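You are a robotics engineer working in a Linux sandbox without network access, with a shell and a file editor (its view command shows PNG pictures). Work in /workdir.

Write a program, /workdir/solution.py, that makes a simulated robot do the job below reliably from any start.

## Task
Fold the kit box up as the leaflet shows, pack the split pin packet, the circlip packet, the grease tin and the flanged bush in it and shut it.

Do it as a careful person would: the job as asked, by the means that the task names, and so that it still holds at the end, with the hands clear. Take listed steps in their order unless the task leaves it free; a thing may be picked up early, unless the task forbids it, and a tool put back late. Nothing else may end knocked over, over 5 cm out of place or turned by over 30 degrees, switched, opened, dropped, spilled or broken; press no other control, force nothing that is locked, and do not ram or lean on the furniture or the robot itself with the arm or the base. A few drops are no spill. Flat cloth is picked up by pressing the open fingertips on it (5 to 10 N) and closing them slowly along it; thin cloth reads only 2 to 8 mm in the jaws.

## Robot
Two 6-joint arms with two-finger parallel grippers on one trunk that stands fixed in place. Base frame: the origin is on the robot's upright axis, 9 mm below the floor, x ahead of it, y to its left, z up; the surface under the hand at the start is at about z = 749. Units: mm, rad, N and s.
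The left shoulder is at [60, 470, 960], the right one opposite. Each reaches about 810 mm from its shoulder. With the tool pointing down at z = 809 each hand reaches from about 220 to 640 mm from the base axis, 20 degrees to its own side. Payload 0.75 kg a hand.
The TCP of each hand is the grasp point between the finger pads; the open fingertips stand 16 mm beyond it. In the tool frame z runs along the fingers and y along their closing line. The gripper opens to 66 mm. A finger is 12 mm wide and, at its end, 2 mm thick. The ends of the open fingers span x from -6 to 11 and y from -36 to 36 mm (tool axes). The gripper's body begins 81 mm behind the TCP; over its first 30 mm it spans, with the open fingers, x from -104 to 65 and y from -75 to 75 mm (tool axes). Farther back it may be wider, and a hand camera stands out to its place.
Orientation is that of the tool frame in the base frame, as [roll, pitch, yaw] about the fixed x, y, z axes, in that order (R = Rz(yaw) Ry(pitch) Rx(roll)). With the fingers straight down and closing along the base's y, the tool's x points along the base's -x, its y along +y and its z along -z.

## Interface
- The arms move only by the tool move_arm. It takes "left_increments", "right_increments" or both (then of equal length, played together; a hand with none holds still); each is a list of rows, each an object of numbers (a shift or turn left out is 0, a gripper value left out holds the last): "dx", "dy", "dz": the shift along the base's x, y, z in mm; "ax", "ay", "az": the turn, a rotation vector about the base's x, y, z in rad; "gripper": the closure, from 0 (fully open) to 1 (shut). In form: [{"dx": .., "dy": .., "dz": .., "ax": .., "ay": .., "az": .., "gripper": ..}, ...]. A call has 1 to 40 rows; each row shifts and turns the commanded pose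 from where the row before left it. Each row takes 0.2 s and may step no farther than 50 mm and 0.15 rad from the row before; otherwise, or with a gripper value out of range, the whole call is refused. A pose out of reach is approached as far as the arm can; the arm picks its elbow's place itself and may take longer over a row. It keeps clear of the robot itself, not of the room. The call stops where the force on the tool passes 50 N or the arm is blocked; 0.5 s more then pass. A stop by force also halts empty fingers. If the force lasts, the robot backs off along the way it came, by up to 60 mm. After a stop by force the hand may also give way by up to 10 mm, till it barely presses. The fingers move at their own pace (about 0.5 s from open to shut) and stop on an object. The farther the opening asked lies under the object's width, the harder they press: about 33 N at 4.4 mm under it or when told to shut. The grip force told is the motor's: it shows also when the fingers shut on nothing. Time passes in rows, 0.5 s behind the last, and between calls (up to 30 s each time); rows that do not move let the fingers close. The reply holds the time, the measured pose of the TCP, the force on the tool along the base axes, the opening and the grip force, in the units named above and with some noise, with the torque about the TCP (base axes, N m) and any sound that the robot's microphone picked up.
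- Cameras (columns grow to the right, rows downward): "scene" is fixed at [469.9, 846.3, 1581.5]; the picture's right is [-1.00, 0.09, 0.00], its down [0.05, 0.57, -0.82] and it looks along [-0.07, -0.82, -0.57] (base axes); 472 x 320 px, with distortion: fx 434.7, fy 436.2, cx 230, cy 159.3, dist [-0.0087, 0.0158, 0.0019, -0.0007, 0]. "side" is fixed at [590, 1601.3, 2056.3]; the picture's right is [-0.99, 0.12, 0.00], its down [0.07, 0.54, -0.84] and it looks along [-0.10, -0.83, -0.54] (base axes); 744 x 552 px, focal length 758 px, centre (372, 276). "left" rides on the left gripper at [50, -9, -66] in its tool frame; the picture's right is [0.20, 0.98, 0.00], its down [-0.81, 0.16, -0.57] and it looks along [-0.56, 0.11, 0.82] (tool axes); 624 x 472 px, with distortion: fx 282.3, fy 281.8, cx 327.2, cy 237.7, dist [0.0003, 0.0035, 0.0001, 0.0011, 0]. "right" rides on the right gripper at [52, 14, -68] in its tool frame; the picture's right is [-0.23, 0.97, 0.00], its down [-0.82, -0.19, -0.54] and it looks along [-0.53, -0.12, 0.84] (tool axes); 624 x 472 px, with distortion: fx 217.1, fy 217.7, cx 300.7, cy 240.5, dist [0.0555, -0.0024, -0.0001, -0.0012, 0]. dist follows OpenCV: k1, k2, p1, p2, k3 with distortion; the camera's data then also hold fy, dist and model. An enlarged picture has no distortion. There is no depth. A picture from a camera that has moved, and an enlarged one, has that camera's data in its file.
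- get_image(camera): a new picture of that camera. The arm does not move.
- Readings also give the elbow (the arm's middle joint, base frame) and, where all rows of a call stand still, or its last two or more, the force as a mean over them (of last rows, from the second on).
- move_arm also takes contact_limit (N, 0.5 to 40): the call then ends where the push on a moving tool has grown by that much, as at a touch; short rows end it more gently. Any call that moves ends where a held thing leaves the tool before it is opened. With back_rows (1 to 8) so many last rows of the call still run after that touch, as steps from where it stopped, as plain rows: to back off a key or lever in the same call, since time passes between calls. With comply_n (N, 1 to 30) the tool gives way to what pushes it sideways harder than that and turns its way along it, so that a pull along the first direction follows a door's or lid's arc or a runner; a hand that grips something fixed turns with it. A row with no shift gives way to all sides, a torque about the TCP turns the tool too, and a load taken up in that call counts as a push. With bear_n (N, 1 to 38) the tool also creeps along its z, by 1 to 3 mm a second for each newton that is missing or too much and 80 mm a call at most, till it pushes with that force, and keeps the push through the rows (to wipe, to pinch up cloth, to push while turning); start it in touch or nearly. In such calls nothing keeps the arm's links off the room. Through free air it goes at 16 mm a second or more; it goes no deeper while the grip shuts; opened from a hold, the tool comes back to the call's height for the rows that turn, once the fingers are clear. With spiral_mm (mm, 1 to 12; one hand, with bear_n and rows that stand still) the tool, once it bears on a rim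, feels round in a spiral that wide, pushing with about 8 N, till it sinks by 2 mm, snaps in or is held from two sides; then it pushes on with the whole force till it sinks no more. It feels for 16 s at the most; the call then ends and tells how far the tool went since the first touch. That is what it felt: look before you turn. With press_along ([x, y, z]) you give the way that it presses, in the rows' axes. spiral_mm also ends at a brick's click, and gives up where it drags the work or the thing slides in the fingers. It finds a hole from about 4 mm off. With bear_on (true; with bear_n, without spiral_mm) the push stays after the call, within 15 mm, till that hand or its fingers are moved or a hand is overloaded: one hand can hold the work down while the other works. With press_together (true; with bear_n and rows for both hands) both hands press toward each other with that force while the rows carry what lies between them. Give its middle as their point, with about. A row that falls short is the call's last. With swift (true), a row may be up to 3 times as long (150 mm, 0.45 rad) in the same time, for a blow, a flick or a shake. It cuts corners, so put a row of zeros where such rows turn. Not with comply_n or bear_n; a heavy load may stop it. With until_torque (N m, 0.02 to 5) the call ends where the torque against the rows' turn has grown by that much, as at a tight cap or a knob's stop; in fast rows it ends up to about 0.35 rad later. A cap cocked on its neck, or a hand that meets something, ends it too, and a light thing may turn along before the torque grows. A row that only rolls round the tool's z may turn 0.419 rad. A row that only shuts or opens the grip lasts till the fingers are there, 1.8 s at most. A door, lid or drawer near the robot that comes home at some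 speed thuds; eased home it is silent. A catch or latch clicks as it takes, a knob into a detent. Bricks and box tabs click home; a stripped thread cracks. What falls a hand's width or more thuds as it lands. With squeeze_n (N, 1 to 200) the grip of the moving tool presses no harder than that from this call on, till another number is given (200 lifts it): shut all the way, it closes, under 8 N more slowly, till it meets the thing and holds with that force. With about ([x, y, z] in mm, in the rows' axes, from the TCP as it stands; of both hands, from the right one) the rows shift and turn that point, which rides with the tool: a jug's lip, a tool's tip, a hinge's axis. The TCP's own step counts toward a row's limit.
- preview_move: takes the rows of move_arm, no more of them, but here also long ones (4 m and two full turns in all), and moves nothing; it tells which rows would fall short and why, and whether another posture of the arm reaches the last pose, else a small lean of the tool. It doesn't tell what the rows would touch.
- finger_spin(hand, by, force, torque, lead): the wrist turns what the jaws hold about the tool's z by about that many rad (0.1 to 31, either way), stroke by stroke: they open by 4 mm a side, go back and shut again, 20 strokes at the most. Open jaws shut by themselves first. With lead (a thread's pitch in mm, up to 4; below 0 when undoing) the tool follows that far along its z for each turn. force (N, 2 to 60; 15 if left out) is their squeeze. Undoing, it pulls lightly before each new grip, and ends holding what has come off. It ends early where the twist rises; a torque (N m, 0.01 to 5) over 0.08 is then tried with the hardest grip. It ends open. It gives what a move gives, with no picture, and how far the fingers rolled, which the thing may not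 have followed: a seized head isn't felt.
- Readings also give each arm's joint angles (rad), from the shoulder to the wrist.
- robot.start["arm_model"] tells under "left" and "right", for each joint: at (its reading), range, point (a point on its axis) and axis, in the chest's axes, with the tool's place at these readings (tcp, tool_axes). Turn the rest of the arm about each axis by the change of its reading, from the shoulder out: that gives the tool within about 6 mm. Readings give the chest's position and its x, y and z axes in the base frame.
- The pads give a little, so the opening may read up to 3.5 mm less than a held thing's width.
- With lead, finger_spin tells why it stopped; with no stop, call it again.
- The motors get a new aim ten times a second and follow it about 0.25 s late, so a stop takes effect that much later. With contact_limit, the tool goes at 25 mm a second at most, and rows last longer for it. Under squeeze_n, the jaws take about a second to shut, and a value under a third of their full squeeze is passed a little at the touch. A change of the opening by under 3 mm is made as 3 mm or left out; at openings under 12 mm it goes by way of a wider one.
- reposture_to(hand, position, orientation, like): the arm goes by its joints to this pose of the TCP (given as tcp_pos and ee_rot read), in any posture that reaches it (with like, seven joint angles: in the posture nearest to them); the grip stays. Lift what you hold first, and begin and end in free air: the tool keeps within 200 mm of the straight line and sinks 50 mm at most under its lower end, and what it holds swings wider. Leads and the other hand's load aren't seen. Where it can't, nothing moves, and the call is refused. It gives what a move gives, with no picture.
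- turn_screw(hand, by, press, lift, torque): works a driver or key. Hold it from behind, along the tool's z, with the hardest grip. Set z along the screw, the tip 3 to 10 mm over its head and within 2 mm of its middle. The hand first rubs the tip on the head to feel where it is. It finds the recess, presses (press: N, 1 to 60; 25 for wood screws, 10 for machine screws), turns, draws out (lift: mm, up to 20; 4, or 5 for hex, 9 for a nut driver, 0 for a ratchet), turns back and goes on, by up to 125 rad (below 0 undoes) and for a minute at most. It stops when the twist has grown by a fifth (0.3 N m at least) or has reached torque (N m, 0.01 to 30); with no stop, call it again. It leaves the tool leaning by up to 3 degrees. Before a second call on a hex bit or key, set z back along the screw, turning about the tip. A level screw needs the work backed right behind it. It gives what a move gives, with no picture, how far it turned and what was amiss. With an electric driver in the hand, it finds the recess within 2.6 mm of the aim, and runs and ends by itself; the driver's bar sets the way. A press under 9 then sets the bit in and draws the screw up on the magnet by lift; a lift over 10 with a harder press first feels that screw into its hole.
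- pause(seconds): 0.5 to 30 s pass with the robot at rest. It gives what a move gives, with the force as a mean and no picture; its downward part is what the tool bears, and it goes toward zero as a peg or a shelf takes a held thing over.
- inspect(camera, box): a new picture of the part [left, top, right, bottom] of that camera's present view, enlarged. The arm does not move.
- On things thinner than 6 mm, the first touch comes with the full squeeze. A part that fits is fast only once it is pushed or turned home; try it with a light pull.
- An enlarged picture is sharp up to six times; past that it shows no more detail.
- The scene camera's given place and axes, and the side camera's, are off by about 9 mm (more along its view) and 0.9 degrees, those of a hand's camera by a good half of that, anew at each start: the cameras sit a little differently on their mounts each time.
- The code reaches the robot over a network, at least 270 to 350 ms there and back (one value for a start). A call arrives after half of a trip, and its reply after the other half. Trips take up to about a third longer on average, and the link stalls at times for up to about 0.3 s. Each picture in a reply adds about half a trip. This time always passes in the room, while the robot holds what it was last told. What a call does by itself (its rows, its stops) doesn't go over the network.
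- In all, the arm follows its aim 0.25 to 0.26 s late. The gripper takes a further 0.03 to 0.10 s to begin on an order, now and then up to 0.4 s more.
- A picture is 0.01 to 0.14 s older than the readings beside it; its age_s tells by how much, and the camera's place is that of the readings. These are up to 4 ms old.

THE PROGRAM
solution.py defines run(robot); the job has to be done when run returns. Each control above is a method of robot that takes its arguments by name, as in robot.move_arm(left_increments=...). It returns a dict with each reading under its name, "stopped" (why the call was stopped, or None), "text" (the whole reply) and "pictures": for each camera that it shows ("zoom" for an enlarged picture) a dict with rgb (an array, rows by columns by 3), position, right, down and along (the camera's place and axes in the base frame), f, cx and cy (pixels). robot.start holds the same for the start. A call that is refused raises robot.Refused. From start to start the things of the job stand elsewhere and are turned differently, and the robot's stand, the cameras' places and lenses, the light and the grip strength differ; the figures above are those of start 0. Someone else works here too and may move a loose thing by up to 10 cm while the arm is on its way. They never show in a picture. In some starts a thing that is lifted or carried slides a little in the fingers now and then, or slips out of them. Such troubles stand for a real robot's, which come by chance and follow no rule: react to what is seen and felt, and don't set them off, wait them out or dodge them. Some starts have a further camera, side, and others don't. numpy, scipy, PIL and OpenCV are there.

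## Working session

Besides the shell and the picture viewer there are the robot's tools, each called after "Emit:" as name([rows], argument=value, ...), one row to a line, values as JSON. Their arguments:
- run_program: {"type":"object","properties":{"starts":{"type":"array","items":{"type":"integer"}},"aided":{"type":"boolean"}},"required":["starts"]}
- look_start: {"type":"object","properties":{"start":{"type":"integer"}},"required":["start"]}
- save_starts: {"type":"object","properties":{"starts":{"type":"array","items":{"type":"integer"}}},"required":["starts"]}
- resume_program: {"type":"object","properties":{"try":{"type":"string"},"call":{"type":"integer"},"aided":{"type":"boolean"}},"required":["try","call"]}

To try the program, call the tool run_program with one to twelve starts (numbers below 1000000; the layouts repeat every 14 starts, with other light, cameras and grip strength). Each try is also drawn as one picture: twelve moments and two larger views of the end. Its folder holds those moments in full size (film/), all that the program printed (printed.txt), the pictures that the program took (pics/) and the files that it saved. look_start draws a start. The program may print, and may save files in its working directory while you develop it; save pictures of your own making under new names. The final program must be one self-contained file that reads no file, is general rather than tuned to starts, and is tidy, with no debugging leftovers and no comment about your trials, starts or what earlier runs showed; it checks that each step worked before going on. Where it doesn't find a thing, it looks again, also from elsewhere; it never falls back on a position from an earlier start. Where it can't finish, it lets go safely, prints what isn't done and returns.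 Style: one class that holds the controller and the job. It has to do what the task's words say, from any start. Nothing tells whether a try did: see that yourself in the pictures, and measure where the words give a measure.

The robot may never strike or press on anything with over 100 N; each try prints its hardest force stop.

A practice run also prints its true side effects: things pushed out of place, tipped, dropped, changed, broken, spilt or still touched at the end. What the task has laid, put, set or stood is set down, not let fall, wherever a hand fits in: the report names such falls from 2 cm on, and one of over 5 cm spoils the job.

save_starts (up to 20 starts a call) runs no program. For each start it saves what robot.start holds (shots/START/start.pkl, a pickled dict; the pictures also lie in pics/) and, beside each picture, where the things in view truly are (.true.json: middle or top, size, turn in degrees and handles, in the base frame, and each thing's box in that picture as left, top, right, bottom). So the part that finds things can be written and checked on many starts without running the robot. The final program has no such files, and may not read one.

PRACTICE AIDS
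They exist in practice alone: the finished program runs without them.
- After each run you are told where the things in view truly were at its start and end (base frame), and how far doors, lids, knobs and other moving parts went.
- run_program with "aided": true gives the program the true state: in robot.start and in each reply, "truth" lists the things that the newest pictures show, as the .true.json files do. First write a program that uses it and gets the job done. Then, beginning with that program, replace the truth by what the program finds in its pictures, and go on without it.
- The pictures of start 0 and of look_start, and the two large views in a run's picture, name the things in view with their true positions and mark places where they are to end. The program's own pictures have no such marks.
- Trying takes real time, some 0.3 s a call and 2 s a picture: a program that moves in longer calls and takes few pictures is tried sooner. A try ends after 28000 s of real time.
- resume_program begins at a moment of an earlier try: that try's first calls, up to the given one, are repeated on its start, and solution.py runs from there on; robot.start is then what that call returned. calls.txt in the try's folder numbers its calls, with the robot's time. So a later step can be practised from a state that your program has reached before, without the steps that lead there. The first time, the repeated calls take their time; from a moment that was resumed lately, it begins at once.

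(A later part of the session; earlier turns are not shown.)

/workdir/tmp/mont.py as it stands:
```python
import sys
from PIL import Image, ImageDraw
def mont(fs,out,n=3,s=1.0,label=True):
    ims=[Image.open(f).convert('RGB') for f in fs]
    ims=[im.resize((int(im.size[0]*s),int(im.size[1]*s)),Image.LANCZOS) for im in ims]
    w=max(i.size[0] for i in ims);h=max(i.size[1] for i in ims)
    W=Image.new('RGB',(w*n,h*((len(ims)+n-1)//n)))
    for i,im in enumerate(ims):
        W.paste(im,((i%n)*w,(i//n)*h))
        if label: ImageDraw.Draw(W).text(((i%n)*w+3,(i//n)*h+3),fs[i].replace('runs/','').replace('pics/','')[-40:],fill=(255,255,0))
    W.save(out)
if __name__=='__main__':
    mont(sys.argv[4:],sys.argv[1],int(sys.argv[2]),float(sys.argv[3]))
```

Emit:
run_program(starts=[197,198,200,202,204,206])

```text
start 197: the program ran to its end; ended at 1725 s after 776 calls; force stops 1, the hardest at 52 N; side effects: flanged bush was let fall 4 cm into its place; picture: runs/086_start197/film.png
truly, at the start (base frame, mm): kit box middle [300.0, -205.0, 748.0], turned -140.0 degrees; split pin packet middle [506.0, 13.0, 759.0], turned 25.0 degrees; kit box inside top [301.0, -207.0, 749.0], turned -140.0 degrees; circlip packet middle [454.0, -49.0, 759.0], turned 122.0 degrees; grease tin middle [459.0, 66.0, 759.0], turned -58.0 degrees; flanged bush middle [370.0, 21.0, 758.0], turned 106.0 degrees; kit box left front ear middle [334.0, -50.0, 748.0], turned to -0.0 degrees (shut 90.0, open 0.0); service kit tray middle [453.0, 21.0, 753.0], turned -146.0 degrees; kit box back wall middle [362.0, -279.0, 748.0], turned to -0.0 degrees (shut 90.0, open 0.0); kit box lid middle [420.0, -349.0, 748.0], turned to 0.0 degrees (shut 90.0, open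 0.0); kit box left lid wing middle [511.0, -277.0, 748.0], turned to 0.0 degrees (shut 90.0, open 0.0); kit box right lid wing middle [334.0, -425.0, 748.0], turned to 0.0 degrees (shut 90.0, open 0.0); kit box left back ear middle [458.0, -198.0, 748.0], turned to 0.0 degrees (shut 90.0, open 0.0); kit box right back ear middle [265.0, -360.0, 748.0], turned to 0.0 degrees (shut 90.0, open 0.0); kit box left side middle [397.0, -124.0, 748.0], turned to 0.0 degrees (shut 90.0, open 0.0); kit box lid flap middle [476.0, -415.0, 748.0], turned to 0.0 degrees (shut 90.0, open 0.0)
truly, at the end (base frame, mm): kit box middle [322.0, -385.0, 787.0], turned 167.0 degrees; split pin packet middle [507.0, 17.0, 759.0], turned 26.0 degrees; kit box inside top [321.0, -388.0, 787.0], turned 167.0 degrees; circlip packet middle [457.0, -46.0, 759.0], turned 123.0 degrees; grease tin middle [298.0, -470.0, 760.0], turned 145.0 degrees; flanged bush middle [361.0, -304.0, 755.0], turned 66.0 degrees; kit box wall top middle [329.0, -356.0, 865.0], turned to 92.8 degrees (shut 90.0, open 0.0); kit box front wall middle [332.0, -340.0, 847.0], turned to 89.4 degrees (shut 90.0, open 0.0); kit box inner wall middle [331.0, -346.0, 843.0], turned to 86.4 degrees (shut 90.0, open 0.0); kit box left front ear middle [402.0, -359.0, 845.0], turned to 89.6 degrees (shut 90.0, open 0.0); kit box left side middle [417.0, -421.0, 807.0], turned to 90.1 degrees (shut 90.0, open 0.0); kit box right side middle [220.0, -376.0, 807.0], turned to 89.6 degrees (shut 90.0, open 0.0); kit box left back ear middle [377.0, -472.0, 769.0], turned to 85.9 degrees (shut 90.0, open 0.0); kit box right back ear middle [233.0, -439.0, 769.0], turned to 85.3 degrees (shut 90.0, open 0.0); kit box back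 wall middle [303.0, -468.0, 749.0], turned to 37.1 degrees (shut 90.0, open 0.0); kit box left lid wing middle [374.0, -577.0, 778.0], turned to 99.1 degrees (shut 90.0, open 0.0)
truly, parts that move: kit box left front ear turns from 90 (shut) to 0 (open) degrees: -0 at the start, -16.1 to 135.4 on the way, 89.6 at the end; kit box back wall turns from 90 (shut) to 0 (open) degrees: -0 at the start, -1 to 39.9 on the way, 37.1 at the end; kit box lid turns from 90 (shut) to 0 (open) degrees: 0 at the start, -2.4 to 14.9 on the way, 3.8 at the end; kit box left lid wing turns from 90 (shut) to 0 (open) degrees: 0 at the start, 0 to 172 on the way, 99.1 at the end; kit box right lid wing turns from 90 (shut) to 0 (open) degrees: 0 at the start, 0 to 172 on the way, 97.1 at the end; kit box left back ear turns from 90 (shut) to 0 (open) degrees: 0 at the start, -16.3 to 138 on the way, 85.9 at the end; kit box right back ear turns from 90 (shut) to 0 (open) degrees: 0 at the start, -25.5 to 136.9 on the way, 85.3 at the end; kit box left side turns from 90 (shut) to 0 (open) degrees: 0 at the start, -0.8 to 144.1 on the way, 90.1 at the end
pack part 1 of 4: a move was stopped in row 7 (right hand): the force on the tool passed its limit at 52 N
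fold the left back ear: the card would meet the platform
fold the left back ear: the card would meet the platform
fold the left back ear: the card would meet the platform
fold the left back ear: the card would meet the platform
fold the left back ear: the card would meet the platform
fold the left back ear: the card would meet the platform
fold the left back ear: the card would meet the platform
Not done: fold the left back ear, pack part 2 of 4, pack part 3 of 4, pack part 4 of 4, shut the lid

start 198: the program ran to its end; ended at 1407 s after 651 calls; force stops 0; side effects: none; picture: runs/086_start198/film.png
truly, at the start (base frame, mm): kit box middle [290.0, -85.0, 749.0], turned -145.0 degrees; split pin packet middle [536.0, 150.0, 761.0], turned 52.0 degrees; kit box inside top [291.0, -86.0, 751.0], turned -145.0 degrees; circlip packet middle [494.0, 91.0, 761.0], turned -48.0 degrees; grease tin middle [477.0, 223.0, 760.0], turned 92.0 degrees; flanged bush middle [405.0, 114.0, 760.0], turned 146.0 degrees; service kit tray middle [470.0, 144.0, 754.0], turned -133.0 degrees; kit box left front ear middle [337.0, 67.0, 749.0], turned to -0.0 degrees (shut 90.0, open 0.0); kit box right side middle [186.0, -157.0, 749.0], turned to 0.0 degrees (shut 90.0, open 0.0); kit box front wall middle [234.0, -6.0, 749.0], turned to -0.0 degrees (shut 90.0, open 0.0); kit box back wall middle [345.0, -164.0, 749.0], turned to -0.0 degrees (shut 90.0, open 0.0); kit box wall top middle [218.0, 17.0, 749.0], turned to -0.0 degrees (shut 90.0, open 0.0); kit box right back ear middle [242.0, -236.0, 749.0], turned to 0.0 degrees (shut 90.0, open 0.0); kit box inner wall middle [202.0, 39.0, 749.0], turned to -0.0 degrees (shut 90.0, open 0.0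); kit box left side middle [393.0, -12.0, 749.0], turned to 0.0 degrees (shut 90.0, open 0.0); kit box left back ear middle [448.0, -91.0, 749.0], turned to 0.0 degrees (shut 90.0, open 0.0)
truly, at the end (base frame, mm): kit box middle [320.0, -116.0, 749.0], turned -150.0 degrees; split pin packet middle [272.0, -139.0, 760.0], turned -52.0 degrees; kit box inside top [321.0, -118.0, 751.0], turned -150.0 degrees; circlip packet middle [369.0, -91.0, 760.0], turned -54.0 degrees; grease tin middle [336.0, -141.0, 760.0], turned 2.0 degrees; flanged bush middle [310.0, -96.0, 760.0], turned -140.0 degrees; kit box right back ear middle [291.0, -213.0, 774.0], turned to 89.4 degrees (shut 90.0, open 0.0); kit box back wall middle [357.0, -179.0, 774.0], turned to 87.5 degrees (shut 90.0, open 0.0); kit box leaflet middle [568.0, -573.0, 880.0], turned -136.0 degrees; kit box right lid wing middle [241.0, -168.0, 779.0], turned to 97.9 degrees (shut 90.0, open 0.0); kit box lid middle [324.0, -122.0, 797.0], turned to 93.5 degrees (shut 90.0, open 0.0); kit box right side middle [233.0, -167.0, 774.0], turned to 89.5 degrees (shut 90.0, open 0.0); kit box left back ear middle [419.0, -138.0, 774.0], turned to 89.4 degrees (shut 90.0, open 0.0); kit box left lid wing middle [404.0, -73.0, 779.0], turned to 99.9 degrees (shut 90.0, open 0.0); kit box wall top middle [286.0, -57.0, 798.0], turned to 92.1 degrees (shut 90.0, open 0.0); kit box right front ear middle [223.0, -94.0, 774.0], turned to 89.6 degrees (shut 90.0, open 0.0)
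truly, parts that move: kit box left front ear turns from 90 (shut) to 0 (open) degrees: -0 at the start, -12.8 to 137.8 on the way, 89.6 at the end; kit box right side turns from 90 (shut) to 0 (open) degrees: 0 at the start, 0 to 145.3 on the way, 89.5 at the end; kit box front wall turns from 90 (shut) to 0 (open) degrees: -0 at the start, -1.3 to 91.3 on the way, 89.4 at the end; kit box back wall turns from 90 (shut) to 0 (open) degrees: -0 at the start, -0.7 to 90.5 on the way, 87.5 at the end; kit box wall top turns from 90 (shut) to 0 (open) degrees: -0 at the start, -0.1 to 98.3 on the way, 92.1 at the end; kit box right back ear turns from 90 (shut) to 0 (open) degrees: 0 at the start, -25.5 to 138.3 on the way, 89.4 at the end; kit box inner wall turns from 90 (shut) to 0 (open) degrees: -0 at the start, -0.1 to 113.1 on the way, 87 at the end; kit box left side turns from 90 (shut) to 0 (open) degrees: 0 at the start, 0 to 142.7 on the way, 89.5 at the end
The box is folded, packed and shut.

start 200: the program ran to its end; ended at 1736 s after 805 calls; force stops 0; side effects: none; picture: runs/086_start200/film.png
truly, at the start (base frame, mm): kit box middle [301.0, -158.0, 740.0], turned -121.0 degrees; split pin packet middle [557.0, 77.0, 751.0], turned 38.0 degrees; kit box inside top [303.0, -159.0, 741.0], turned -121.0 degrees; circlip packet middle [501.0, 16.0, 751.0], turned -132.0 degrees; grease tin middle [454.0, 165.0, 751.0], turned 116.0 degrees; flanged bush middle [426.0, 80.0, 752.0], turned -53.0 degrees; kit box left side middle [367.0, -51.0, 740.0], turned to 0.0 degrees (shut 90.0, open 0.0); kit box back wall middle [383.0, -208.0, 740.0], turned to -0.0 degrees (shut 90.0, open 0.0); kit box front wall middle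 [219.0, -108.0, 740.0], turned to -0.0 degrees (shut 90.0, open 0.0); kit box left back ear middle [449.0, -101.0, 740.0], turned to 0.0 degrees (shut 90.0, open 0.0); kit box left front ear middle [284.0, 0.0, 740.0], turned to -0.0 degrees (shut 90.0, open 0.0); kit box wall top middle [195.0, -93.0, 740.0], turned to -0.0 degrees (shut 90.0, open 0.0); kit box inner wall middle [172.0, -79.0, 740.0], turned to -0.0 degrees (shut 90.0, open 0.0); kit box right side middle [235.0, -266.0, 740.0], turned to 0.0 degrees (shut 90.0, open 0.0); kit box lid middle [461.0, -256.0, 740.0], turned to 0.0 degrees (shut 90.0, open 0.0); kit box left lid wing middle [524.0, -159.0, 740.0], turned to 0.0 degrees (shut 90.0, open 0.0)
truly, at the end (base frame, mm): kit box middle [327.0, -133.0, 740.0], turned -151.0 degrees; split pin packet middle [282.0, -160.0, 750.0], turned -54.0 degrees; kit box inside top [328.0, -134.0, 741.0], turned -151.0 degrees; circlip packet middle [379.0, -115.0, 750.0], turned -68.0 degrees; grease tin middle [316.0, -112.0, 750.0], turned 145.0 degrees; flanged bush middle [343.0, -163.0, 751.0], turned -106.0 degrees; kit box right back ear middle [295.0, -228.0, 764.0], turned to 89.4 degrees (shut 90.0, open 0.0); kit box back wall middle [362.0, -196.0, 764.0], turned to 87.4 degrees (shut 90.0, open 0.0); kit box lid middle [330.0, -139.0, 790.0], turned to 91.6 degrees (shut 90.0, open 0.0); kit box right lid wing middle [246.0, -182.0, 772.0], turned to 97.0 degrees (shut 90.0, open 0.0); kit box right side middle [238.0, -182.0, 764.0], turned to 89.4 degrees (shut 90.0, open 0.0); kit box left back ear middle [425.0, -157.0, 764.0], turned to 89.4 degrees (shut 90.0, open 0.0); kit box leaflet middle [550.0, -613.0, 871.0], turned -141.0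 degrees; kit box left lid wing middle [411.0, -91.0, 772.0], turned to 99.9 degrees (shut 90.0, open 0.0); kit box wall top middle [294.0, -73.0, 789.0], turned to 91.2 degrees (shut 90.0, open 0.0); kit box right front ear middle [230.0, -108.0, 765.0], turned to 89.6 degrees (shut 90.0, open 0.0)
truly, parts that move: kit box left side turns from 90 (shut) to 0 (open) degrees: 0 at the start, 0 to 141.1 on the way, 89.4 at the end; kit box back wall turns from 90 (shut) to 0 (open) degrees: -0 at the start, -0.7 to 90.5 on the way, 87.4 at the end; kit box front wall turns from 90 (shut) to 0 (open) degrees: -0 at the start, -1.3 to 91.7 on the way, 89.4 at the end; kit box left back ear turns from 90 (shut) to 0 (open) degrees: 0 at the start, -8.7 to 137.7 on the way, 89.4 at the end; kit box left front ear turns from 90 (shut) to 0 (open) degrees: -0 at the start, -8.5 to 135.8 on the way, 89.6 at the end; kit box wall top turns from 90 (shut) to 0 (open) degrees: -0 at the start, -0.1 to 97 on the way, 91.2 at the end; kit box inner wall turns from 90 (shut) to 0 (open) degrees: -0 at the start, -0 to 117 on the way, 88 at the end; kit box right side turns from 90 (shut) to 0 (open) degrees: 0 at the start, 0 to 141.4 on the way, 89.4 at the end
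pack part 1 of 4: the part is not in the fingers
pack part 4 of 4: the part is not in the fingers
The box is folded, packed and shut.

start 202: the program ran to its end; ended at 1504 s after 710 calls; force stops 0; side effects: none; picture: runs/086_start202/film.png
truly, at the start (base frame, mm): kit box middle [302.0, -199.0, 747.0], turned -142.0 degrees; split pin packet middle [549.0, 12.0, 758.0], turned 42.0 degrees; kit box inside top [303.0, -200.0, 748.0], turned -142.0 degrees; circlip packet middle [476.0, -65.0, 758.0], turned 83.0 degrees; grease tin middle [420.0, 16.0, 758.0], turned 122.0 degrees; flanged bush middle [469.0, 54.0, 758.0], turned 75.0 degrees; kit box left front ear middle [342.0, -44.0, 747.0], turned to -0.0 degrees (shut 90.0, open 0.0); kit box back wall middle [361.0, -275.0, 747.0], turned to -0.0 degrees (shut 90.0, open 0.0); kit box lid middle [417.0, -347.0, 747.0], turned to 0.0 degrees (shut 90.0, open 0.0); kit box inner wall middle [210.0, -79.0, 747.0], turned to -0.0 degrees (shut 90.0, open 0.0); kit box left back ear middle [461.0, -197.0, 747.0], turned to 0.0 degrees (shut 90.0, open 0.0); kit box wall top middle [226.0, -100.0, 747.0], turned to -0.0 degrees (shut 90.0, open 0.0); kit box left lid wing middle [510.0, -278.0, 747.0], turned to 0.0 degrees (shut 90.0, open 0.0); kit box front wall middle [243.0, -122.0, 747.0], turned to -0.0 degrees (shut 90.0, open 0.0); service kit tray middle [469.0, 11.0, 752.0], turned -135.0 degrees; kit box right back ear middle [261.0, -351.0, 747.0], turned to 0.0 degrees (shut 90.0, open 0.0)
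truly, at the end (base frame, mm): kit box middle [328.0, -221.0, 747.0], turned -131.0 degrees; split pin packet middle [292.0, -264.0, 757.0], turned 146.0 degrees; kit box inside top [330.0, -222.0, 748.0], turned -131.0 degrees; circlip packet middle [367.0, -188.0, 757.0], turned -35.0 degrees; grease tin middle [351.0, -246.0, 757.0], turned 34.0 degrees; flanged bush middle [309.0, -209.0, 757.0], turned 153.0 degrees; kit box right back ear middle [331.0, -322.0, 772.0], turned to 89.4 degrees (shut 90.0, open 0.0); kit box right lid wing middle [268.0, -296.0, 779.0], turned to 94.2 degrees (shut 90.0, open 0.0); kit box lid middle [334.0, -226.0, 797.0], turned to 91.8 degrees (shut 90.0, open 0.0); kit box back wall middle [383.0, -269.0, 772.0], turned to 87.4 degrees (shut 90.0, open 0.0); kit box right side middle [261.0, -298.0, 772.0], turned to 89.2 degrees (shut 90.0, open 0.0); kit box left back ear middle [429.0, -210.0, 772.0], turned to 89.4 degrees (shut 90.0, open 0.0); kit box wall top middle [277.0, -176.0, 796.0], turned to 88.7 degrees (shut 90.0, open 0.0); kit box lid flap middle [283.0, -181.0, 778.0], turned to 87.7 degrees (shut 90.0, open 0.0); kit box inner wall middle [280.0, -178.0, 772.0], turned to 90.4 degrees (shut 90.0, open 0.0); kit box front wall middle [274.0, -174.0, 772.0], turned to 89.4 degrees (shut 90.0, open 0.0)
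truly, parts that move: kit box left front ear turns from 90 (shut) to 0 (open) degrees: -0 at the start, -18.9 to 136.9 on the way, 89.6 at the end; kit box back wall turns from 90 (shut) to 0 (open) degrees: -0 at the start, -0.8 to 90.5 on the way, 87.4 at the end; kit box lid turns from 90 (shut) to 0 (open) degrees: 0 at the start, -0.5 to 91.8 on the way, 91.8 at the end; kit box inner wall turns from 90 (shut) to 0 (open) degrees: -0 at the start, -0.1 to 116.5 on the way, 90.4 at the end; kit box left back ear turns from 90 (shut) to 0 (open) degrees: 0 at the start, -19.2 to 138.5 on the way, 89.4 at the end; kit box wall top turns from 90 (shut) to 0 (open) degrees: -0 at the start, -0.1 to 98.3 on the way, 88.7 at the end; kit box left lid wing turns from 90 (shut) to 0 (open) degrees: 0 at the start, 0 to 172 on the way, 98.8 at the end; kit box front wall turns from 90 (shut) to 0 (open) degrees: -0 at the start, -0.7 to 91.3 on the way, 89.4 at the end
The box is folded, packed and shut.

start 204: the program ran to its end; ended at 1504 s after 703 calls; force stops 0; side effects: none; picture: runs/086_start204/film.png
truly, at the start (base frame, mm): kit box middle [341.0, -181.0, 751.0], turned -128.0 degrees; split pin packet middle [534.0, 71.0, 762.0], turned -177.0 degrees; kit box inside top [343.0, -182.0, 752.0], turned -128.0 degrees; circlip packet middle [486.0, -7.0, 761.0], turned -80.0 degrees; grease tin middle [404.0, 54.0, 762.0], turned 139.0 degrees; flanged bush middle [476.0, 135.0, 761.0], turned -98.0 degrees; kit box front wall middle [266.0, -121.0, 751.0], turned to -0.0 degrees (shut 90.0, open 0.0); kit box wall top middle [244.0, -104.0, 751.0], turned to -0.0 degrees (shut 90.0, open 0.0); kit box inner wall middle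 [223.0, -87.0, 751.0], turned to -0.0 degrees (shut 90.0, open 0.0); kit box left side middle [420.0, -82.0, 751.0], turned to 0.0 degrees (shut 90.0, open 0.0); kit box left front ear middle [343.0, -22.0, 751.0], turned to -0.0 degrees (shut 90.0, open 0.0); kit box back wall middle [417.0, -241.0, 751.0], turned to -0.0 degrees (shut 90.0, open 0.0); kit box right side middle [263.0, -280.0, 751.0], turned to 0.0 degrees (shut 90.0, open 0.0); kit box right front ear middle [187.0, -219.0, 751.0], turned to -0.0 degrees (shut 90.0, open 0.0); kit box left back ear middle [495.0, -142.0, 751.0], turned to 0.0 degrees (shut 90.0, open 0.0); kit box right back ear middle [338.0, -339.0, 751.0], turned to 0.0 degrees (shut 90.0, open 0.0)
truly, at the end (base frame, mm): kit box middle [327.0, -143.0, 751.0], turned -151.0 degrees; split pin packet middle [286.0, -179.0, 761.0], turned 119.0 degrees; kit box inside top [328.0, -144.0, 752.0], turned -151.0 degrees; circlip packet middle [378.0, -126.0, 761.0], turned -54.0 degrees; grease tin middle [341.0, -167.0, 761.0], turned 54.0 degrees; flanged bush middle [318.0, -126.0, 760.0], turned -34.0 degrees; kit box right back ear middle [295.0, -239.0, 775.0], turned to 89.4 degrees (shut 90.0, open 0.0); kit box back wall middle [362.0, -206.0, 775.0], turned to 87.5 degrees (shut 90.0, open 0.0); kit box lid middle [330.0, -149.0, 798.0], turned to 93.6 degrees (shut 90.0, open 0.0); kit box right lid wing middle [245.0, -193.0, 780.0], turned to 93.6 degrees (shut 90.0, open 0.0); kit box right side middle [238.0, -192.0, 775.0], turned to 89.4 degrees (shut 90.0, open 0.0); kit box left back ear middle [425.0, -167.0, 775.0], turned to 89.4 degrees (shut 90.0, open 0.0); kit box leaflet middle [618.0, -549.0, 882.0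], turned -135.0 degrees; kit box left lid wing middle [412.0, -101.0, 780.0], turned to 98.1 degrees (shut 90.0, open 0.0); kit box wall top middle [294.0, -83.0, 800.0], turned to 88.7 degrees (shut 90.0, open 0.0); kit box right front ear middle [230.0, -118.0, 775.0], turned to 89.6 degrees (shut 90.0, open 0.0)
truly, parts that move: kit box front wall turns from 90 (shut) to 0 (open) degrees: -0 at the start, -1.3 to 91.8 on the way, 89.4 at the end; kit box wall top turns from 90 (shut) to 0 (open) degrees: -0 at the start, -0.2 to 98.3 on the way, 88.7 at the end; kit box inner wall turns from 90 (shut) to 0 (open) degrees: -0 at the start, -0.1 to 110.8 on the way, 90.5 at the end; kit box left side turns from 90 (shut) to 0 (open) degrees: 0 at the start, 0 to 145 on the way, 89.4 at the end; kit box left front ear turns from 90 (shut) to 0 (open) degrees: -0 at the start, -24.5 to 135.2 on the way, 89.6 at the end; kit box back wall turns from 90 (shut) to 0 (open) degrees: -0 at the start, -0.3 to 90.5 on the way, 87.5 at the end; kit box right side turns from 90 (shut) to 0 (open) degrees: 0 at the start, 0 to 146.7 on the way, 89.4 at the end; kit box right front ear turns from 90 (shut) to 0 (open) degrees: -0 at the start, -27.9 to 137.8 on the way, 89.6 at the end
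The box is folded, packed and shut.

start 206: the program ran to its end; ended at 1935 s after 834 calls; force stops 7, the hardest at 61 N; side effects: none; picture: runs/086_start206/film.png
truly, at the start (base frame, mm): kit box middle [373.0, -288.0, 734.0], turned -97.0 degrees; split pin packet middle [459.0, 75.0, 745.0], turned -105.0 degrees; kit box inside top [374.0, -288.0, 735.0], turned -97.0 degrees; circlip packet middle [419.0, -6.0, 746.0], turned 93.0 degrees; grease tin middle [335.0, 111.0, 745.0], turned 121.0 degrees; flanged bush middle [297.0, 26.0, 746.0], turned 98.0 degrees; service kit tray middle [373.0, 54.0, 739.0], turned -100.0 degrees; kit box back wall middle [468.0, -299.0, 734.0], turned to -0.0 degrees (shut 90.0, open 0.0); kit box right back ear middle [452.0, -424.0, 734.0], turned to 0.0 degrees (shut 90.0, open 0.0); kit box right side middle [357.0, -413.0, 734.0], turned to 0.0 degrees (shut 90.0, open 0.0); kit box lid middle [558.0, -310.0, 734.0], turned to 0.0 degrees (shut 90.0, open 0.0); kit box front wall middle [277.0, -276.0, 734.0], turned to -0.0 degrees (shut 90.0, open 0.0); kit box left back ear middle [483.0, -174.0, 734.0], turned to 0.0 degrees (shut 90.0, open 0.0); kit box left side middle [388.0, -162.0, 734.0], turned to 0.0 degrees (shut 90.0, open 0.0); kit box right lid wing middle [548.0, -425.0, 734.0], turned to 0.0 degrees (shut 90.0, open 0.0); kit box wall top middle [249.0, -273.0, 734.0], turned to -0.0 degrees (shut 90.0, open 0.0)
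truly, at the end (base frame, mm): kit box middle [419.0, -230.0, 734.0], turned -147.0 degrees; split pin packet middle [459.0, 75.0, 745.0], turned -105.0 degrees; kit box inside top [420.0, -231.0, 736.0], turned -147.0 degrees; circlip packet middle [419.0, -6.0, 746.0], turned 93.0 degrees; grease tin middle [335.0, 111.0, 745.0], turned 121.0 degrees; flanged bush middle [297.0, 26.0, 746.0], turned 98.0 degrees; kit box right back ear middle [389.0, -336.0, 765.0], turned to 79.1 degrees (shut 90.0, open 0.0); kit box right side middle [328.0, -288.0, 758.0], turned to 74.3 degrees (shut 90.0, open 0.0); kit box right front ear middle [312.0, -211.0, 765.0], turned to 79.8 degrees (shut 90.0, open 0.0); kit box right lid wing middle [424.0, -452.0, 734.0], turned to 0.4 degrees (shut 90.0, open 0.0); kit box inner wall middle [373.0, -157.0, 802.0], turned to 17.0 degrees (shut 90.0, open 0.0); kit box back wall middle [471.0, -311.0, 734.0], turned to -0.0 degrees (shut 90.0, open 0.0); kit box wall top middle [366.0, -146.0, 778.0], turned to 47.3 degrees (shut 90.0, open 0.0); kit box lid middle [520.0, -387.0, 734.0], turned to 0.0 degrees (shut 90.0, open 0.0); kit box left back ear middle [526.0, -248.0, 764.0], turned to 80.0 degrees (shut 90.0, open 0.0); kit box front wall middle [373.0, -157.0, 754.0], turned to 55.4 degrees (shut 90.0, open 0.0)
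truly, parts that move: kit box back wall turns from 90 (shut) to 0 (open) degrees: -0 at the start, -0.4 to 0.4 on the way, -0 at the end; kit box right back ear turns from 90 (shut) to 0 (open) degrees: 0 at the start, -1.5 to 137.6 on the way, 79.1 at the end; kit box right side turns from 90 (shut) to 0 (open) degrees: 0 at the start, 0 to 136.2 on the way, 74.3 at the end; kit box lid turns from 90 (shut) to 0 (open) degrees: 0 at the start, 0 to 0.1 on the way, 0 at the end; kit box front wall turns from 90 (shut) to 0 (open) degrees: -0 at the start, -1.2 to 96 on the way, 55.4 at the end; kit box left back ear turns from 90 (shut) to 0 (open) degrees: 0 at the start, -1.7 to 138.8 on the way, 80 at the end; kit box left side turns from 90 (shut) to 0 (open) degrees: 0 at the start, 0 to 136.4 on the way, 76.6 at the end; kit box right lid wing turns from 90 (shut) to 0 (open) degrees: 0 at the start, 0 to 0.5 on the way, 0.4 at the end
lock the front wall: a move was stopped in row 12 (right hand): the force on the tool passed its limit at 51 N
lock the front wall: a move was stopped in row 6 (right hand): the force on the tool passed its limit at 54 N
lock the front wall: a move was stopped in row 7 (right hand): the force on the tool passed its limit at 57 N
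lock the front wall: a move was stopped in row 7 (right hand): the force on the tool passed its limit at 61 N
lock the front wall: the right hand has no hold
lock the front wall: a move was stopped in row 6 (right hand): the force on the tool passed its limit at 61 N
lock the front wall: a move was stopped in row 6 (right hand): the force on the tool passed its limit at 58 N
lock the front wall: a move was stopped in row 6 (right hand): the force on the tool passed its limit at 53 N
Not done: lock the front wall, fold the right wing, fold the left wing, raise the back wall, pack part 1 of 4, pack part 2 of 4, pack part 3 of 4, pack part 4 of 4, shut the lid
```

```bash
cd /workdir; cp solution.py tmp/sol_086.py; sed -n '/STEP 6/,/STEP 6.*call 366/p' runs/085_start167/full.txt | cut -c1-220 | grep -v "choose\|{" | head -30; echo; sed -n '/STEP 6/,/STEP 7/p' runs/085_start195/full.txt | cut -c1-220; echo;  sed -n '/STEP 7/,/STEP 8/p' runs/085_start161/full.txt | cut -c1-220 | grep -v "choose\|{"
```

```text
STEP 6 crease the front wall t=644 call 279
[297] down: box[-2 -3 0] y-1 t0 | r [ 23.5 -144.6 4.3] e[-1.5 0.1 2.5] F[ 2 0 17] w66 g0
[299] caught: box[-2 -1 0] y-1 t0 | r [ 23.4 -146.3 4. ] e[-1.6 -1.6 2.2] F[ 2 1 27] w57 g0
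[302] down: box[0 0 0] y-1 t0 | r [ 26. -143.7 1.6] e[ 1. 1.1 -0.5] F[ 2 -1 9] w66 g0
[304] caught: box[1 2 0] y-1 t0 | r [ 26. -144.2 1.6] e[ 1. 0.5 -0.5] F[ 1 0 22] w60 g9
[305] raised: box[-1 5 0] y0 t0 inner=2 top=2 | r [ 26.8 -140.2 3.2] e[ 1.8 4.5 -1. ] F[-3 -4 18] w60 g9
[306] prised: box[-4 8 0] y1 t0 inner=11 top=12 | r [ 25.9 -135.3 11.4] e[ 0.9 7.2 -1.8] F[ 4 -4 29] w59 g10
[307] under: box[-2 5 0] y0 t0 | l [ -53.9 -151.1 17.7] e[ 0.4 -0.3 -0.5] F[-1 -7 2] w30 g0 | r [ 25.2 -138.7 11.6] e[ 0.2 11. -1.7] F[ 2 -3 27] w59 g9
[311] leaned: box[-2 14 0] y0 t0 inner=6 top=7 | l [ -55.9 -150.4 16.1] e[-1.7 0.4 -2. ] F[-2 -6 -1] w30 g1 | r [ 24. -132.4 21.2] e[-1. 9. -2.4] F[ 1 1 20] w64 g0
[312] top: box[ 1 16 0] y-2 t0 inner=-1 top=19 | l [ -67.6 -109.8 66.8] e[-13.3 12.5 15.3] F[-1 -8 1] w29 g0 | r [ 23.9 -130.6 21.2] e[-1.1 10.8 -2.4] F[ 1 2 20] w64 g0
[321] look 0.61: box[0 0 0] y-0 t0
STEP 6 crease the front wall t=738 call 321
[337] down: box[0 0 0] y-0 t0 | r [ 26. -145.1 1.5] e[ 1. -0.4 0.1] F[ 6 1 20] w65 g0
[339] caught: box[0 0 0] y-0 t0 | r [ 25.9 -148.4 1.3] e[ 0.9 -3.7 -0.1] F[ 2 -1 26] w57 g0
[342] down: box[2 3 0] y-0 t0 | r [ 28. -144.1 1.4] e[ 3. 0.7 -0.4] F[ 7 1 20] w65 g0
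[344] caught: box[ 2 -1 0] y-0 t0 | r [ 27. -144.5 1.4] e[ 2. 0.3 -0.5] F[ 3 -1 29] w58 g0
[347] down: box[ 3 -1 0] y-0 t0 | r [ 27.5 -144.1 1.5] e[ 2.5 0.6 -0.7] F[ 2 0 14] w66 g0
[349] caught: box[ 3 -3 0] y-0 t0 | r [ 26.8 -143.4 1.6] e[ 1.8 1.3 -0.7] F[ 5 0 29] w61 g9
[350] raised: box[ 2 -2 0] y-0 t0 inner=1 top=22 | r [ 26.5 -142.4 3. ] e[ 1.5 2.3 -1.1] F[ 2 -5 32] w60 g15
[351] prised: box[-2 2 0] y2 t0 inner=7 top=36 | r [ 25.3 -135.5 11.2] e[ 0.3 7. -2. ] F[ 4 -5 26] w58 g9
[352] under: box[13 14 0] y-6 t0 | l [ -81.1 -145.6 29.3] e[-1.8 5.1 11.2] F[ -4 -13 10] w29 g0 | r [ 24.2 -125.4 10.8] e[-0.8 24. -2.4] F[ 2 6 26] w57 g5
[356] leaned: box[8 7 0] y-4 t0 inner=0 top=20 | l [ -78.1 -148.3 22.1] e[1.2 2.4 3.9] F[ 0 -4 0] w29 g0 | r [ 23.4 -132.7 21.2] e[-1.6 8.7 -2.4] F[ 0 0 18] w64 g0
[357] top: box[8 7 0] y-4 t0 | l [ -87.4 -111.9 68.3] e[-8.1 10.4 16.8] F[-2 -7 2] w29 g0 | r [ 23.5 -132.5 21.1] e[-1.5 8.9 -2.5] F[ 0 -1 20] w64 g0
[366] look 0.63: box[0 1 0] y-0 t0
STEP 6 crease the front wall t=838 call 366
STEP 6 crease the front wall t=961 call 406
[418] down: box[0 0 0] y-0 t0 | r [ 0.9 -144.7 1.2] e[ 0.9 0.1 -0.6] F[ 3 0 20] w65 g0
[420] caught: box[ 0 -3 0] y-0 t0 | r [ 0.6 -144.4 1.4] e[ 0.6 0.3 -0.4] F[ 1 1 25] w59 g2
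[421] raised: box[-2 1 0] y1 t0 top=23 | r [ 0.2 -140.8 3.2] e[ 0.2 4. -1. ] F[-1 -5 22] w58 g13
[422] prised: box[-4 5 0] y1 t0 inner=7 top=37 | r [ -0.6 -134.6 11. ] e[-0.6 7.9 -2.2] F[ 0 -5 26] w56 g6

STEP 6 crease the front wall t=596 call 235
   choose r (1, 25, -10) card 14
   choose l (-85, 45, 0, 0) thing -2
   choose r (1, 25, 0) platform 7
   choose l (-60, 40, -10, -15) thing 5
   choose r (1, 0, 0) card 7
   choose l (-85, 40, 0, -15) thing -1
   choose r (1, 0, -10) card 8
   choose l (-85, 45, 0, -30) thing -4
   choose r (1, 0, 10) card -1
   choose l (-60, 40, -10, -15) thing 5
   {'platform': 6, 'limits': 2, 'wrist': 3}
[247] down: box[ 1 -1 0] y0 t0 | r [ 25.5 -144.2 1.2] e[ 0.5 0.5 -0.6] F[1 0 9] w66 g0
[249] caught: box[0 1 0] y0 t0 | r [ 25.3 -145.8 1.1] e[ 0.3 -1.1 -0.7] F[ 5 0 26] w60 g5
[250] raised: box[0 1 0] y0 t0 inner=2 top=3 | r [ 25.8 -144.3 3.2] e[ 0.8 0.4 -0.9] F[-1 -6 19] w60 g9
[251] prised: box[-2 5 0] y2 t0 inner=12 top=12 | r [ 26.7 -139.1 11.3] e[ 1.7 3.4 -1.9] F[ 0 -5 25] w59 g9
[252] under: box[-2 2 0] y1 t0 | l [ -56.5 -150.6 17.7] e[ 0.5 -1. -0.4] F[-1 -7 3] w30 g1 | r [ 26.6 -141.7 11.2] e[ 1.6 4.2 -2. ] F[ 1 -6 26] w58 g9
[256] leaned: box[0 6 0] y1 t0 inner=8 top=9 | l [ -58.1 -150.2 15.6] e[-1. -0.6 -2.6] F[-1 -4 -1] w30 g1 | r [ 26.4 -136.3 21.3] e[ 1.4 5.1 -2.3] F[ 6 0 23] w64 g0
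[257] top: box[1 8 0] y0 t0 inner=13 top=60 | l [ -60.1 -117.6 54.7] e[-3.1 3.6 3.2] F[ -1 -10 -2] w31 g2 | r [ 25.7 -134.4 21.3] e[ 0.7 7. -2.3] F[ 4 1 23] w64 g0
[265] look 0.53: box[1 2 0] y-0 t0 inner=1 top=29
STEP 7 lock the front wall t=668 call 265

STEP 7 lock the front wall t=666 call 304
   move to [ 374. -248.] -110 [-99, (42, -99), (47, -99), (49, -99), (51, 1), (54, 5)]
[315] carried: box[-40 -46 0] y38 t0 | r [-122. -111.9 29. ] e[ 0.7 2.7 -0.4] F[4 1 1] w2 g21
[320] look 0.65: box[0 0 0] y-0 t0
[333] front: box[0 0 0] y-0 t0 front=33 inner=4 top=51 | l [-71. -94.3 61. ] e[-0. 3.1 2.2] F[ 3 -1 -4] w66 g2 | r [21.3 39.3 2.5] e[ 1.3 -0.7 -0.5] F[ 1 3 31] w65 g0
[334] front: box[0 0 0] y-0 t0 Lfe=100 Ls=81 Rfe=100 Rs=81 front=92 inner=6 | l [-64.7 -39.3 82.6] e[ 7.5 -6.8 5.3] F[-2 -9 11] w65 g0 | r [21.3 39.3 2.5] e[ 1.3 -0.7 -0.5] F[-2 3 24] w65 g0
[335] front: box[0 0 0] y-0 t0 inner=2 | l [-61.4 -45.2 78.8] e[ 3.3 -6. -3.7] F[ 0 -4 6] w65 g0 | r [21.2 39.4 2.5] e[ 1.2 -0.6 -0.5] F[ 0 2 28] w65 g0
[341] look 0.61 BAD Lfe 80/100 BAD top 59/51 BAD Rfe 80/100: box[ 0 -1 0] y-0 t0
[341] front: box[ 0 -1 0] y-0 t0 | l [-60.8 -46.4 78.8] e[ 3.6 -6.2 -3.8] F[ 0 -2 6] w65 g0
[344] hook: box[ 0 -1 0] y-0 t0 Lfe=97 Rfe=97 inner=55 top=43 | r [ 55.5 -62.9 47.9] e[ 2.1 -2.6 1.3] F[ 3 -5 15] w55 g0 | l [-61. -46.2 78.7] e[ 3.3 -6.1 -3.9] F[ 0 -3 8] w65 g0
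[345] hook: box[0 0 0] y-0 t0 Ls=84 Rs=84 inner=53 top=53 | r [ 54.6 -52.3 43.5] e[ 2.5 -1.7 -0.9] F[ 3 -4 6] w42 g5
[349] look 0.62 BAD top 85/53 BAD inner 21/53: box[-1 0 0] y-0 t0 Lfe=95 Rfe=95
[350] hook: box[-1 0 0] y-0 t0 Lfe=92 Ls=86 Rfe=92 Rs=86 inner=98 | r [ 50.9 -59.3 17. ] e[-1.9 -3. 2.5] F[ 3 -6 12] w37 g4
[353] hook: box[-3 4 2] y5 t2 Lfe=90 Ls=88 Rfe=90 Rs=88 back=2 inner=116 top=64 | r [ 54.3 -60.5 17. ] e[0. 6. 2.5] F[0 4 3] w10 g23
[354] hook: box[-4 -5 0] y7 t0 | r [ 55.8 -65.8 13.2] e[ 1.7 -1.2 -0.3] F[-3 2 0] w8 g20
[357] look 0.62 BAD inner 99/117 BAD front 109/90 BAD top 24/63: box[0 0 0] y-0 t0
[364] ridge: box[0 0 0] y-0 t0 back=-0 | l [-60. -53. 50.1] e[-0.2 -0.5 0.2] F[-2 -1 13] w0 g0 | r [ 52.3 -68.7 13.2] e[ 1.1 -1.6 -0.3] F[-2 1 0] w9 g6
[366] ridge: box[0 0 0] y-0 t0 | l [-59.9 -53.1 49.6] e[-0.2 -0.6 -0.2] F[ 4 1 22] w0 g0 | r [ 52.2 -69.2 12.7] e[ 1. -2.2 -0.8] F[-2 1 0] w9 g7
[368] ridge: box[ 1 -1 0] y-0 t0 front=90 inner=112 top=68 | l [-60.3 -53.7 49.2] e[-0.5 -1.2 -0.6] F[ 6 3 24] w0 g0 | r [ 52.1 -69.6 12.4] e[ 0.9 -2.5 -1.1] F[-3 2 0] w9 g6
  SOUND 371 heard: click, click
[375] ridge: box[ 0 -3 0] y1 t0 inner=104 top=77 | l [-59.2 -54.2 54. ] e[ 0.6 -1.7 0.2] F[ 4 3 -3] w0 g0 | r [ 54. -70.6 12.5] e[ 2.9 -3.5 -1. ] F[1 0 0] w9 g12
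[375] ridge: box[ 0 -3 0] y1 t0 | l [-59.2 -54.2 54. ] e[ 0.6 -1.7 0.2] F[ 4 3 -3] w0 g0 | r [ 54. -70.6 12.5] e[ 2.9 -3.5 -1. ] F[1 0 0] w9 g12
[375] ridge: box[ 0 -3 0] y1 t0 | l [-59.2 -54.2 54. ] e[ 0.6 -1.7 0.2] F[ 4 3 -3] w0 g0 | r [ 54. -70.6 12.5] e[ 2.9 -3.5 -1. ] F[1 0 0] w9 g12
[377] ridge: box[ 0 -3 1] y1 t1 | l [-63.5 -56.7 48.6] e[-3.7 -4.2 -5.2] F[ 4 4 19] w0 g0 | r [ 54. -70.6 12.5] e[ 2.8 -3.5 -1. ] F[ 0 0 -2] w14 g0
[385] look 0.59 BAD top 59/76: box[0 0 0] y0 t0
STEP 8 fold the right wing t=847 call 385
```

View /workdir/runs/086_start197/film.png

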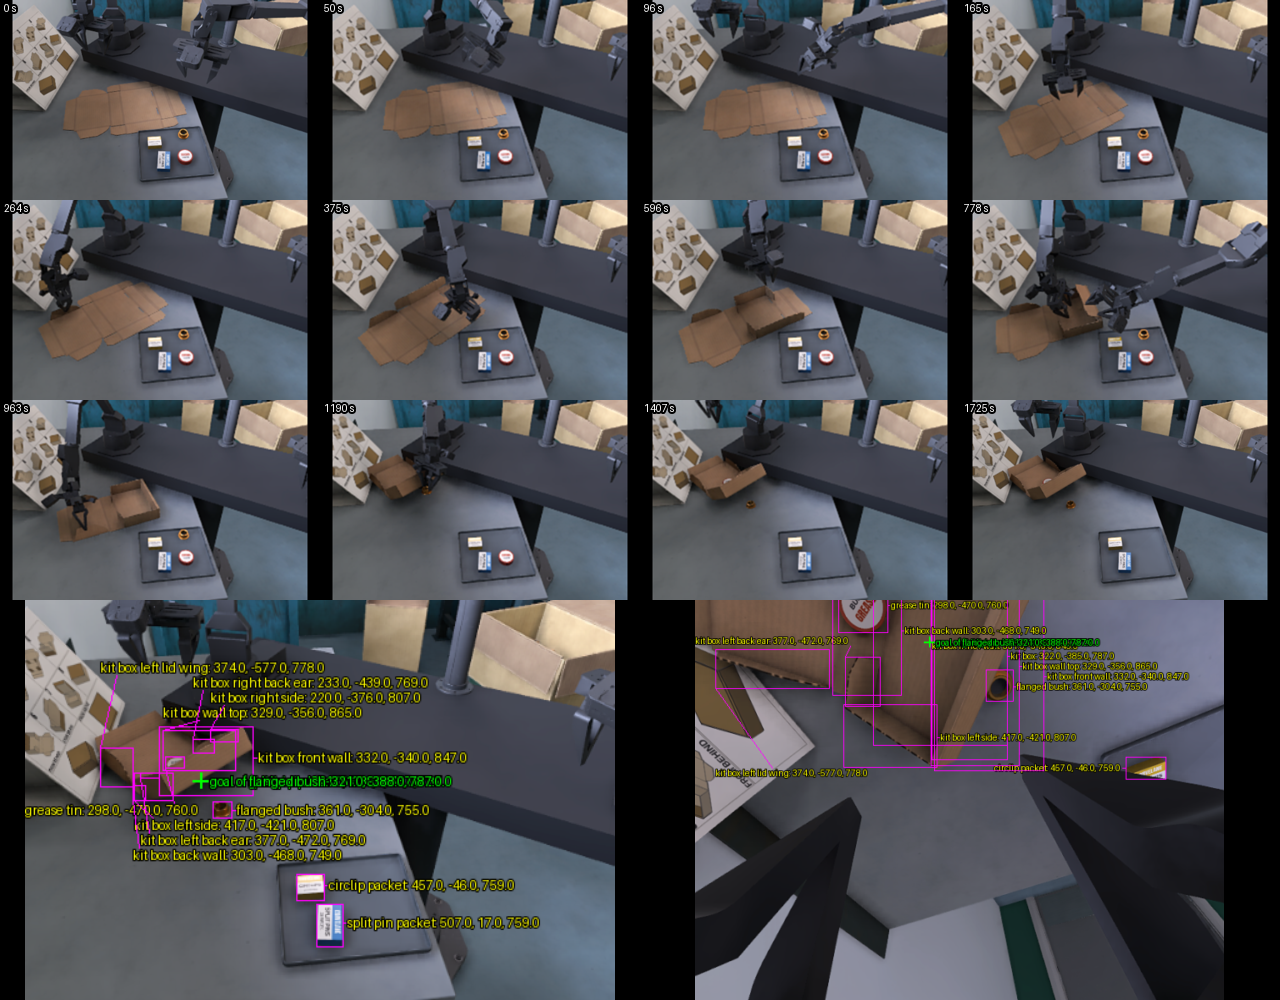

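```bash
cd /workdir; grep -n -i "stop\|heard\|left the" runs/086_start197/calls.txt | head -20; sed -n '1,3p' runs/086_start197/calls.txt | cut -c1-300; ls runs/086_start197/pics | tail -80 | tr '\n' ' '; for s in 161 165 168 171 173 177 180 193 195; do echo $s $(grep "] top:" runs/085_start$s/full.txt | cut -c1-130); done
```

```text
1 0.2 s get_image
2 0.8 s get_image
3 4.1 s move_arm
700_right.json 700_right.png 705_zoom.json 705_zoom.png 706_zoom.json 706_zoom.png 707_right.json 707_right.png 712_right.json 712_right.png 719_zoom.json 719_zoom.png 720_zoom.json 720_zoom.png 721_right.json 721_right.png 731_zoom.json 731_zoom.png 732_zoom.json 732_zoom.png 733_right.json 733_right.png 736_right.json 736_right.png 743_zoom.json 743_zoom.png 744_zoom.json 744_zoom.png 745_right.json 745_right.png 750_zoom.json 750_zoom.png 751_zoom.json 751_zoom.png 752_right.json 752_right.png 756_right.json 756_right.png 764_zoom.json 764_zoom.png 765_zoom.json 765_zoom.png 766_right.json 766_right.png 773_zoom.json 773_zoom.png 774_zoom.json 774_zoom.png 775_right.json 775_right.png 779_right.json 779_right.png 786_zoom.json 786_zoom.png 787_zoom.json 787_zoom.png 788_right.json 788_right.png 797_zoom.json 797_zoom.png 798_zoom.json 798_zoom.png 799_right.json 799_right.png 803_right.json 803_right.png 811_zoom.json 811_zoom.png 812_zoom.json 812_zoom.png 813_right.json 813_right.png 820_zoom.json 820_zoom.png 821_zoom.json 821_zoom.png 822_right.json 822_right.png 827_right.json 827_right.png 161 [295] top: box[0 1 0] y-1 t0 inner=12 top=72 | l [ -56.8 -116.1 56.2] e[0.2 5. 4.7] F[ 0 -11 0] w31 g1 | r [ 2.4 -140. 22.1] e[ 2.
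165 [281] top: box[0 9 0] y0 t0 inner=13 top=56 | l [ -59.7 -119.8 52.2] e[-2.7 1.4 0.7] F[ 2 -9 -3] w31 g2 | r [ 0.8 -137.4 24.5] e[0
168 [328] top: box[-1 6 0] y-1 t0 inner=12 top=67 | l [ -81.6 -122.5 56.7] e[-2.7 3.7 2.5] F[-1 -6 -2] w31 g2 | r [ 2.3 -136.6 21.2] e
171 [334] top: box[0 8 0] y-0 t0 inner=13 top=65 | l [ -82. -116.4 57.5] e[0. 4.8 5.9] F[ 1 -7 -1] w29 g2 | r [ 1.5 -136.2 21.7] e[ 1.
173 [287] top: box[ 0 -2 0] y0 t0 top=78 | l [ -80. -119.9 58.7] e[-0.3 3.2 6.2] F[ 0 -7 -1] w31 g2 | r [ 3.3 -139.4 21.4] e[ 3.3 2. -
177 [307] top: box[-2 3 0] y1 t0 inner=12 top=67 | l [ -84. -121.7 54.8] e[-1.5 1.2 1.5] F[ 1 -6 -3] w31 g3 | r [ 1.4 -135. 21.5] e[ 1
180 [312] top: box[-4 8 0] y2 t0 inner=13 top=64 | l [ -80.9 -120.6 56.1] e[-1.2 2.5 3.6] F[ 1 -7 -2] w30 g2 | r [ 2. -134.5 20.6] e[
193 [316] top: box[0 6 0] y-2 t0 inner=13 top=66 | l [ -57.3 -118.4 55.7] e[-3. 3.9 4.2] F[ 0 -8 -3] w29 g2 | r [ 21.7 -134.4 23.2] e[
195 [257] top: box[1 8 0] y0 t0 inner=13 top=60 | l [ -60.1 -117.6 54.7] e[-3.1 3.6 3.2] F[ -1 -10 -2] w31 g2 | r [ 25.7 -134.4 21.3]
```

```bash
cd /workdir; awk '$2>1020 && $2<1260' runs/086_start197/calls.txt | grep -v move_arm | tr '\n' ';'; ls runs/086_start197/pics | grep png | tr '\n' ' ' | cut -c1-2600; cat runs/086_start197/pics/700_right.json | head -c 500
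```

```text
477 1063.8 s inspect;478 1064.3 s inspect;479 1064.8 s get_image;480 1065.5 s get_image;493 1101.6 s pause;499 1112.8 s inspect;500 1113.3 s inspect;501 1114.0 s get_image;502 1114.5 s get_image;511 1135.1 s get_image;520 1151.3 s get_image;528 1170.5 s pause;533 1179.3 s inspect;534 1179.8 s inspect;535 1180.4 s get_image;544 1203.9 s inspect;545 1204.5 s inspect;546 1205.1 s get_image;557 1228.0 s inspect;558 1228.6 s inspect;559 1229.1 s get_image;562 1233.3 s get_image;570 1257.5 s get_image;000_left.png 000_right.png 000_scene.png 000_side.png 001_left.png 002_right.png 004_right.png 005_scene.png 006_side.png 010_right.png 014_right.png 018_right.png 022_right.png 026_right.png 030_right.png 034_right.png 038_right.png 041_right.png 047_left.png 050_left.png 054_left.png 058_left.png 061_left.png 065_left.png 069_left.png 073_left.png 076_left.png 081_zoom.png 082_zoom.png 093_zoom.png 094_zoom.png 095_right.png 109_zoom.png 110_zoom.png 111_right.png 130_zoom.png 131_zoom.png 132_right.png 148_zoom.png 149_zoom.png 150_right.png 160_zoom.png 161_zoom.png 162_right.png 172_zoom.png 173_zoom.png 174_right.png 191_zoom.png 192_zoom.png 193_right.png 212_zoom.png 213_zoom.png 214_right.png 232_zoom.png 233_zoom.png 234_right.png 248_zoom.png 249_zoom.png 250_right.png 260_zoom.png 261_zoom.png 262_right.png 282_zoom.png 283_zoom.png 284_left.png 285_right.png 295_zoom.png 296_zoom.png 297_left.png 298_right.png 310_zoom.png 311_zoom.png 312_left.png 313_right.png 329_zoom.png 330_zoom.png 331_right.png 353_zoom.png 354_zoom.png 355_left.png 356_right.png 386_zoom.png 387_zoom.png 388_left.png 389_right.png 406_zoom.png 407_zoom.png 408_left.png 409_right.png 414_zoom.png 415_zoom.png 416_left.png 417_right.png 424_zoom.png 425_zoom.png 426_left.png 427_right.png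 448_zoom.png 449_zoom.png 450_left.png 451_right.png 462_zoom.png 463_zoom.png 464_right.png 480_zoom.png 481_zoom.png 494_zoom.png 495_zoom.png 496_right.png 504_zoom.png 505_zoom.png 506_right.png 530_zoom.png 531_zoom.png 532_left.png 533_right.png 553_zoom.png 554_zoom.png 555_left.png 556_right.png 566_left.png 575_right.png 588_zoom.png 589_zoom.png 590_right.png 600_zoom.png 601_zoom.png 602_right.png 613_zoom.png 614_zoom.png 615_right.png 618_right.png 627_left.png 635_right.png 639_right.png 645_right.png 658_zoom.png 659_zoom.png 660_right.png 666_right.png 673_zoom.png 674_zoom.png 675_right.png 685_zoom.png 686_zoom.png 687_right.png 690_right.png 698_zoom.png 699_zoom.png 700_right.png 705_zoom.png 706_zoom.png 707_right.png 712_right.png 719_zoom.png 720_zoom.png 721_right.png 731_zoom.png 732_zoom.png 733_right.png 736_right.png 743_zoom.png 744_zoom.png 745_right.png 750_zoom.png 751_zoom.png 752_right.png 756_right.png 764_zoom.png 765_zoom.png 766_right.png 773_zoom.png 774_zoom.png 775_right.png 779_right.png 786_zoom.png 787_zoom.png 788_right.png 797_zoom.png 798_zoom.png 799_right.png 803_right.png 811_zoom.png 812_zoom.png 813_right.png 820_zoom.png 821_zoom.png 822_right.png 827_right.png 
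{"position": [206.1, -495.1, 1156.9], "right": [0.6571, 0.7536, 0.0197], "down": [0.6257, -0.5596, 0.5435], "along": [0.4206, -0.3448, -0.8392], "f": 311.1, "cx": 293.3, "cy": 229.5, "fy": 310.2, "dist": [0.0089, -0.0187, -0.0015, -0.0, 0], "model": "radial", "age_s": 0.083}
```

```bash
cd /workdir; P=runs/086_start197/pics; python tmp/mont.py tmp/m.png 3 0.55 $P/504_zoom.png $P/530_zoom.png $P/553_zoom.png $P/554_zoom.png $P/556_right.png $P/588_zoom.png; python -c "
import cv2;print(cv2.imread('tmp/m.png').shape)"; awk '$2>1060 && $2<1120' runs/086_start197/calls.txt | tr '\n' ';'
```

```text
(606, 1227, 3)
475 1061.1 s move_arm;476 1063.3 s move_arm;477 1063.8 s inspect;478 1064.3 s inspect;479 1064.8 s get_image;480 1065.5 s get_image;481 1069.1 s move_arm;482 1071.4 s move_arm;483 1073.1 s move_arm;484 1075.2 s move_arm;485 1078.1 s move_arm;486 1080.5 s move_arm;487 1083.2 s move_arm;488 1085.8 s move_arm;489 1088.9 s move_arm;490 1091.8 s move_arm;491 1094.8 s move_arm;492 1097.6 s move_arm;493 1101.6 s pause;494 1105.5 s move_arm;495 1107.2 s move_arm;496 1109.1 s move_arm;497 1110.5 s move_arm;498 1112.4 s move_arm;499 1112.8 s inspect;500 1113.3 s inspect;501 1114.0 s get_image;502 1114.5 s get_image;
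```

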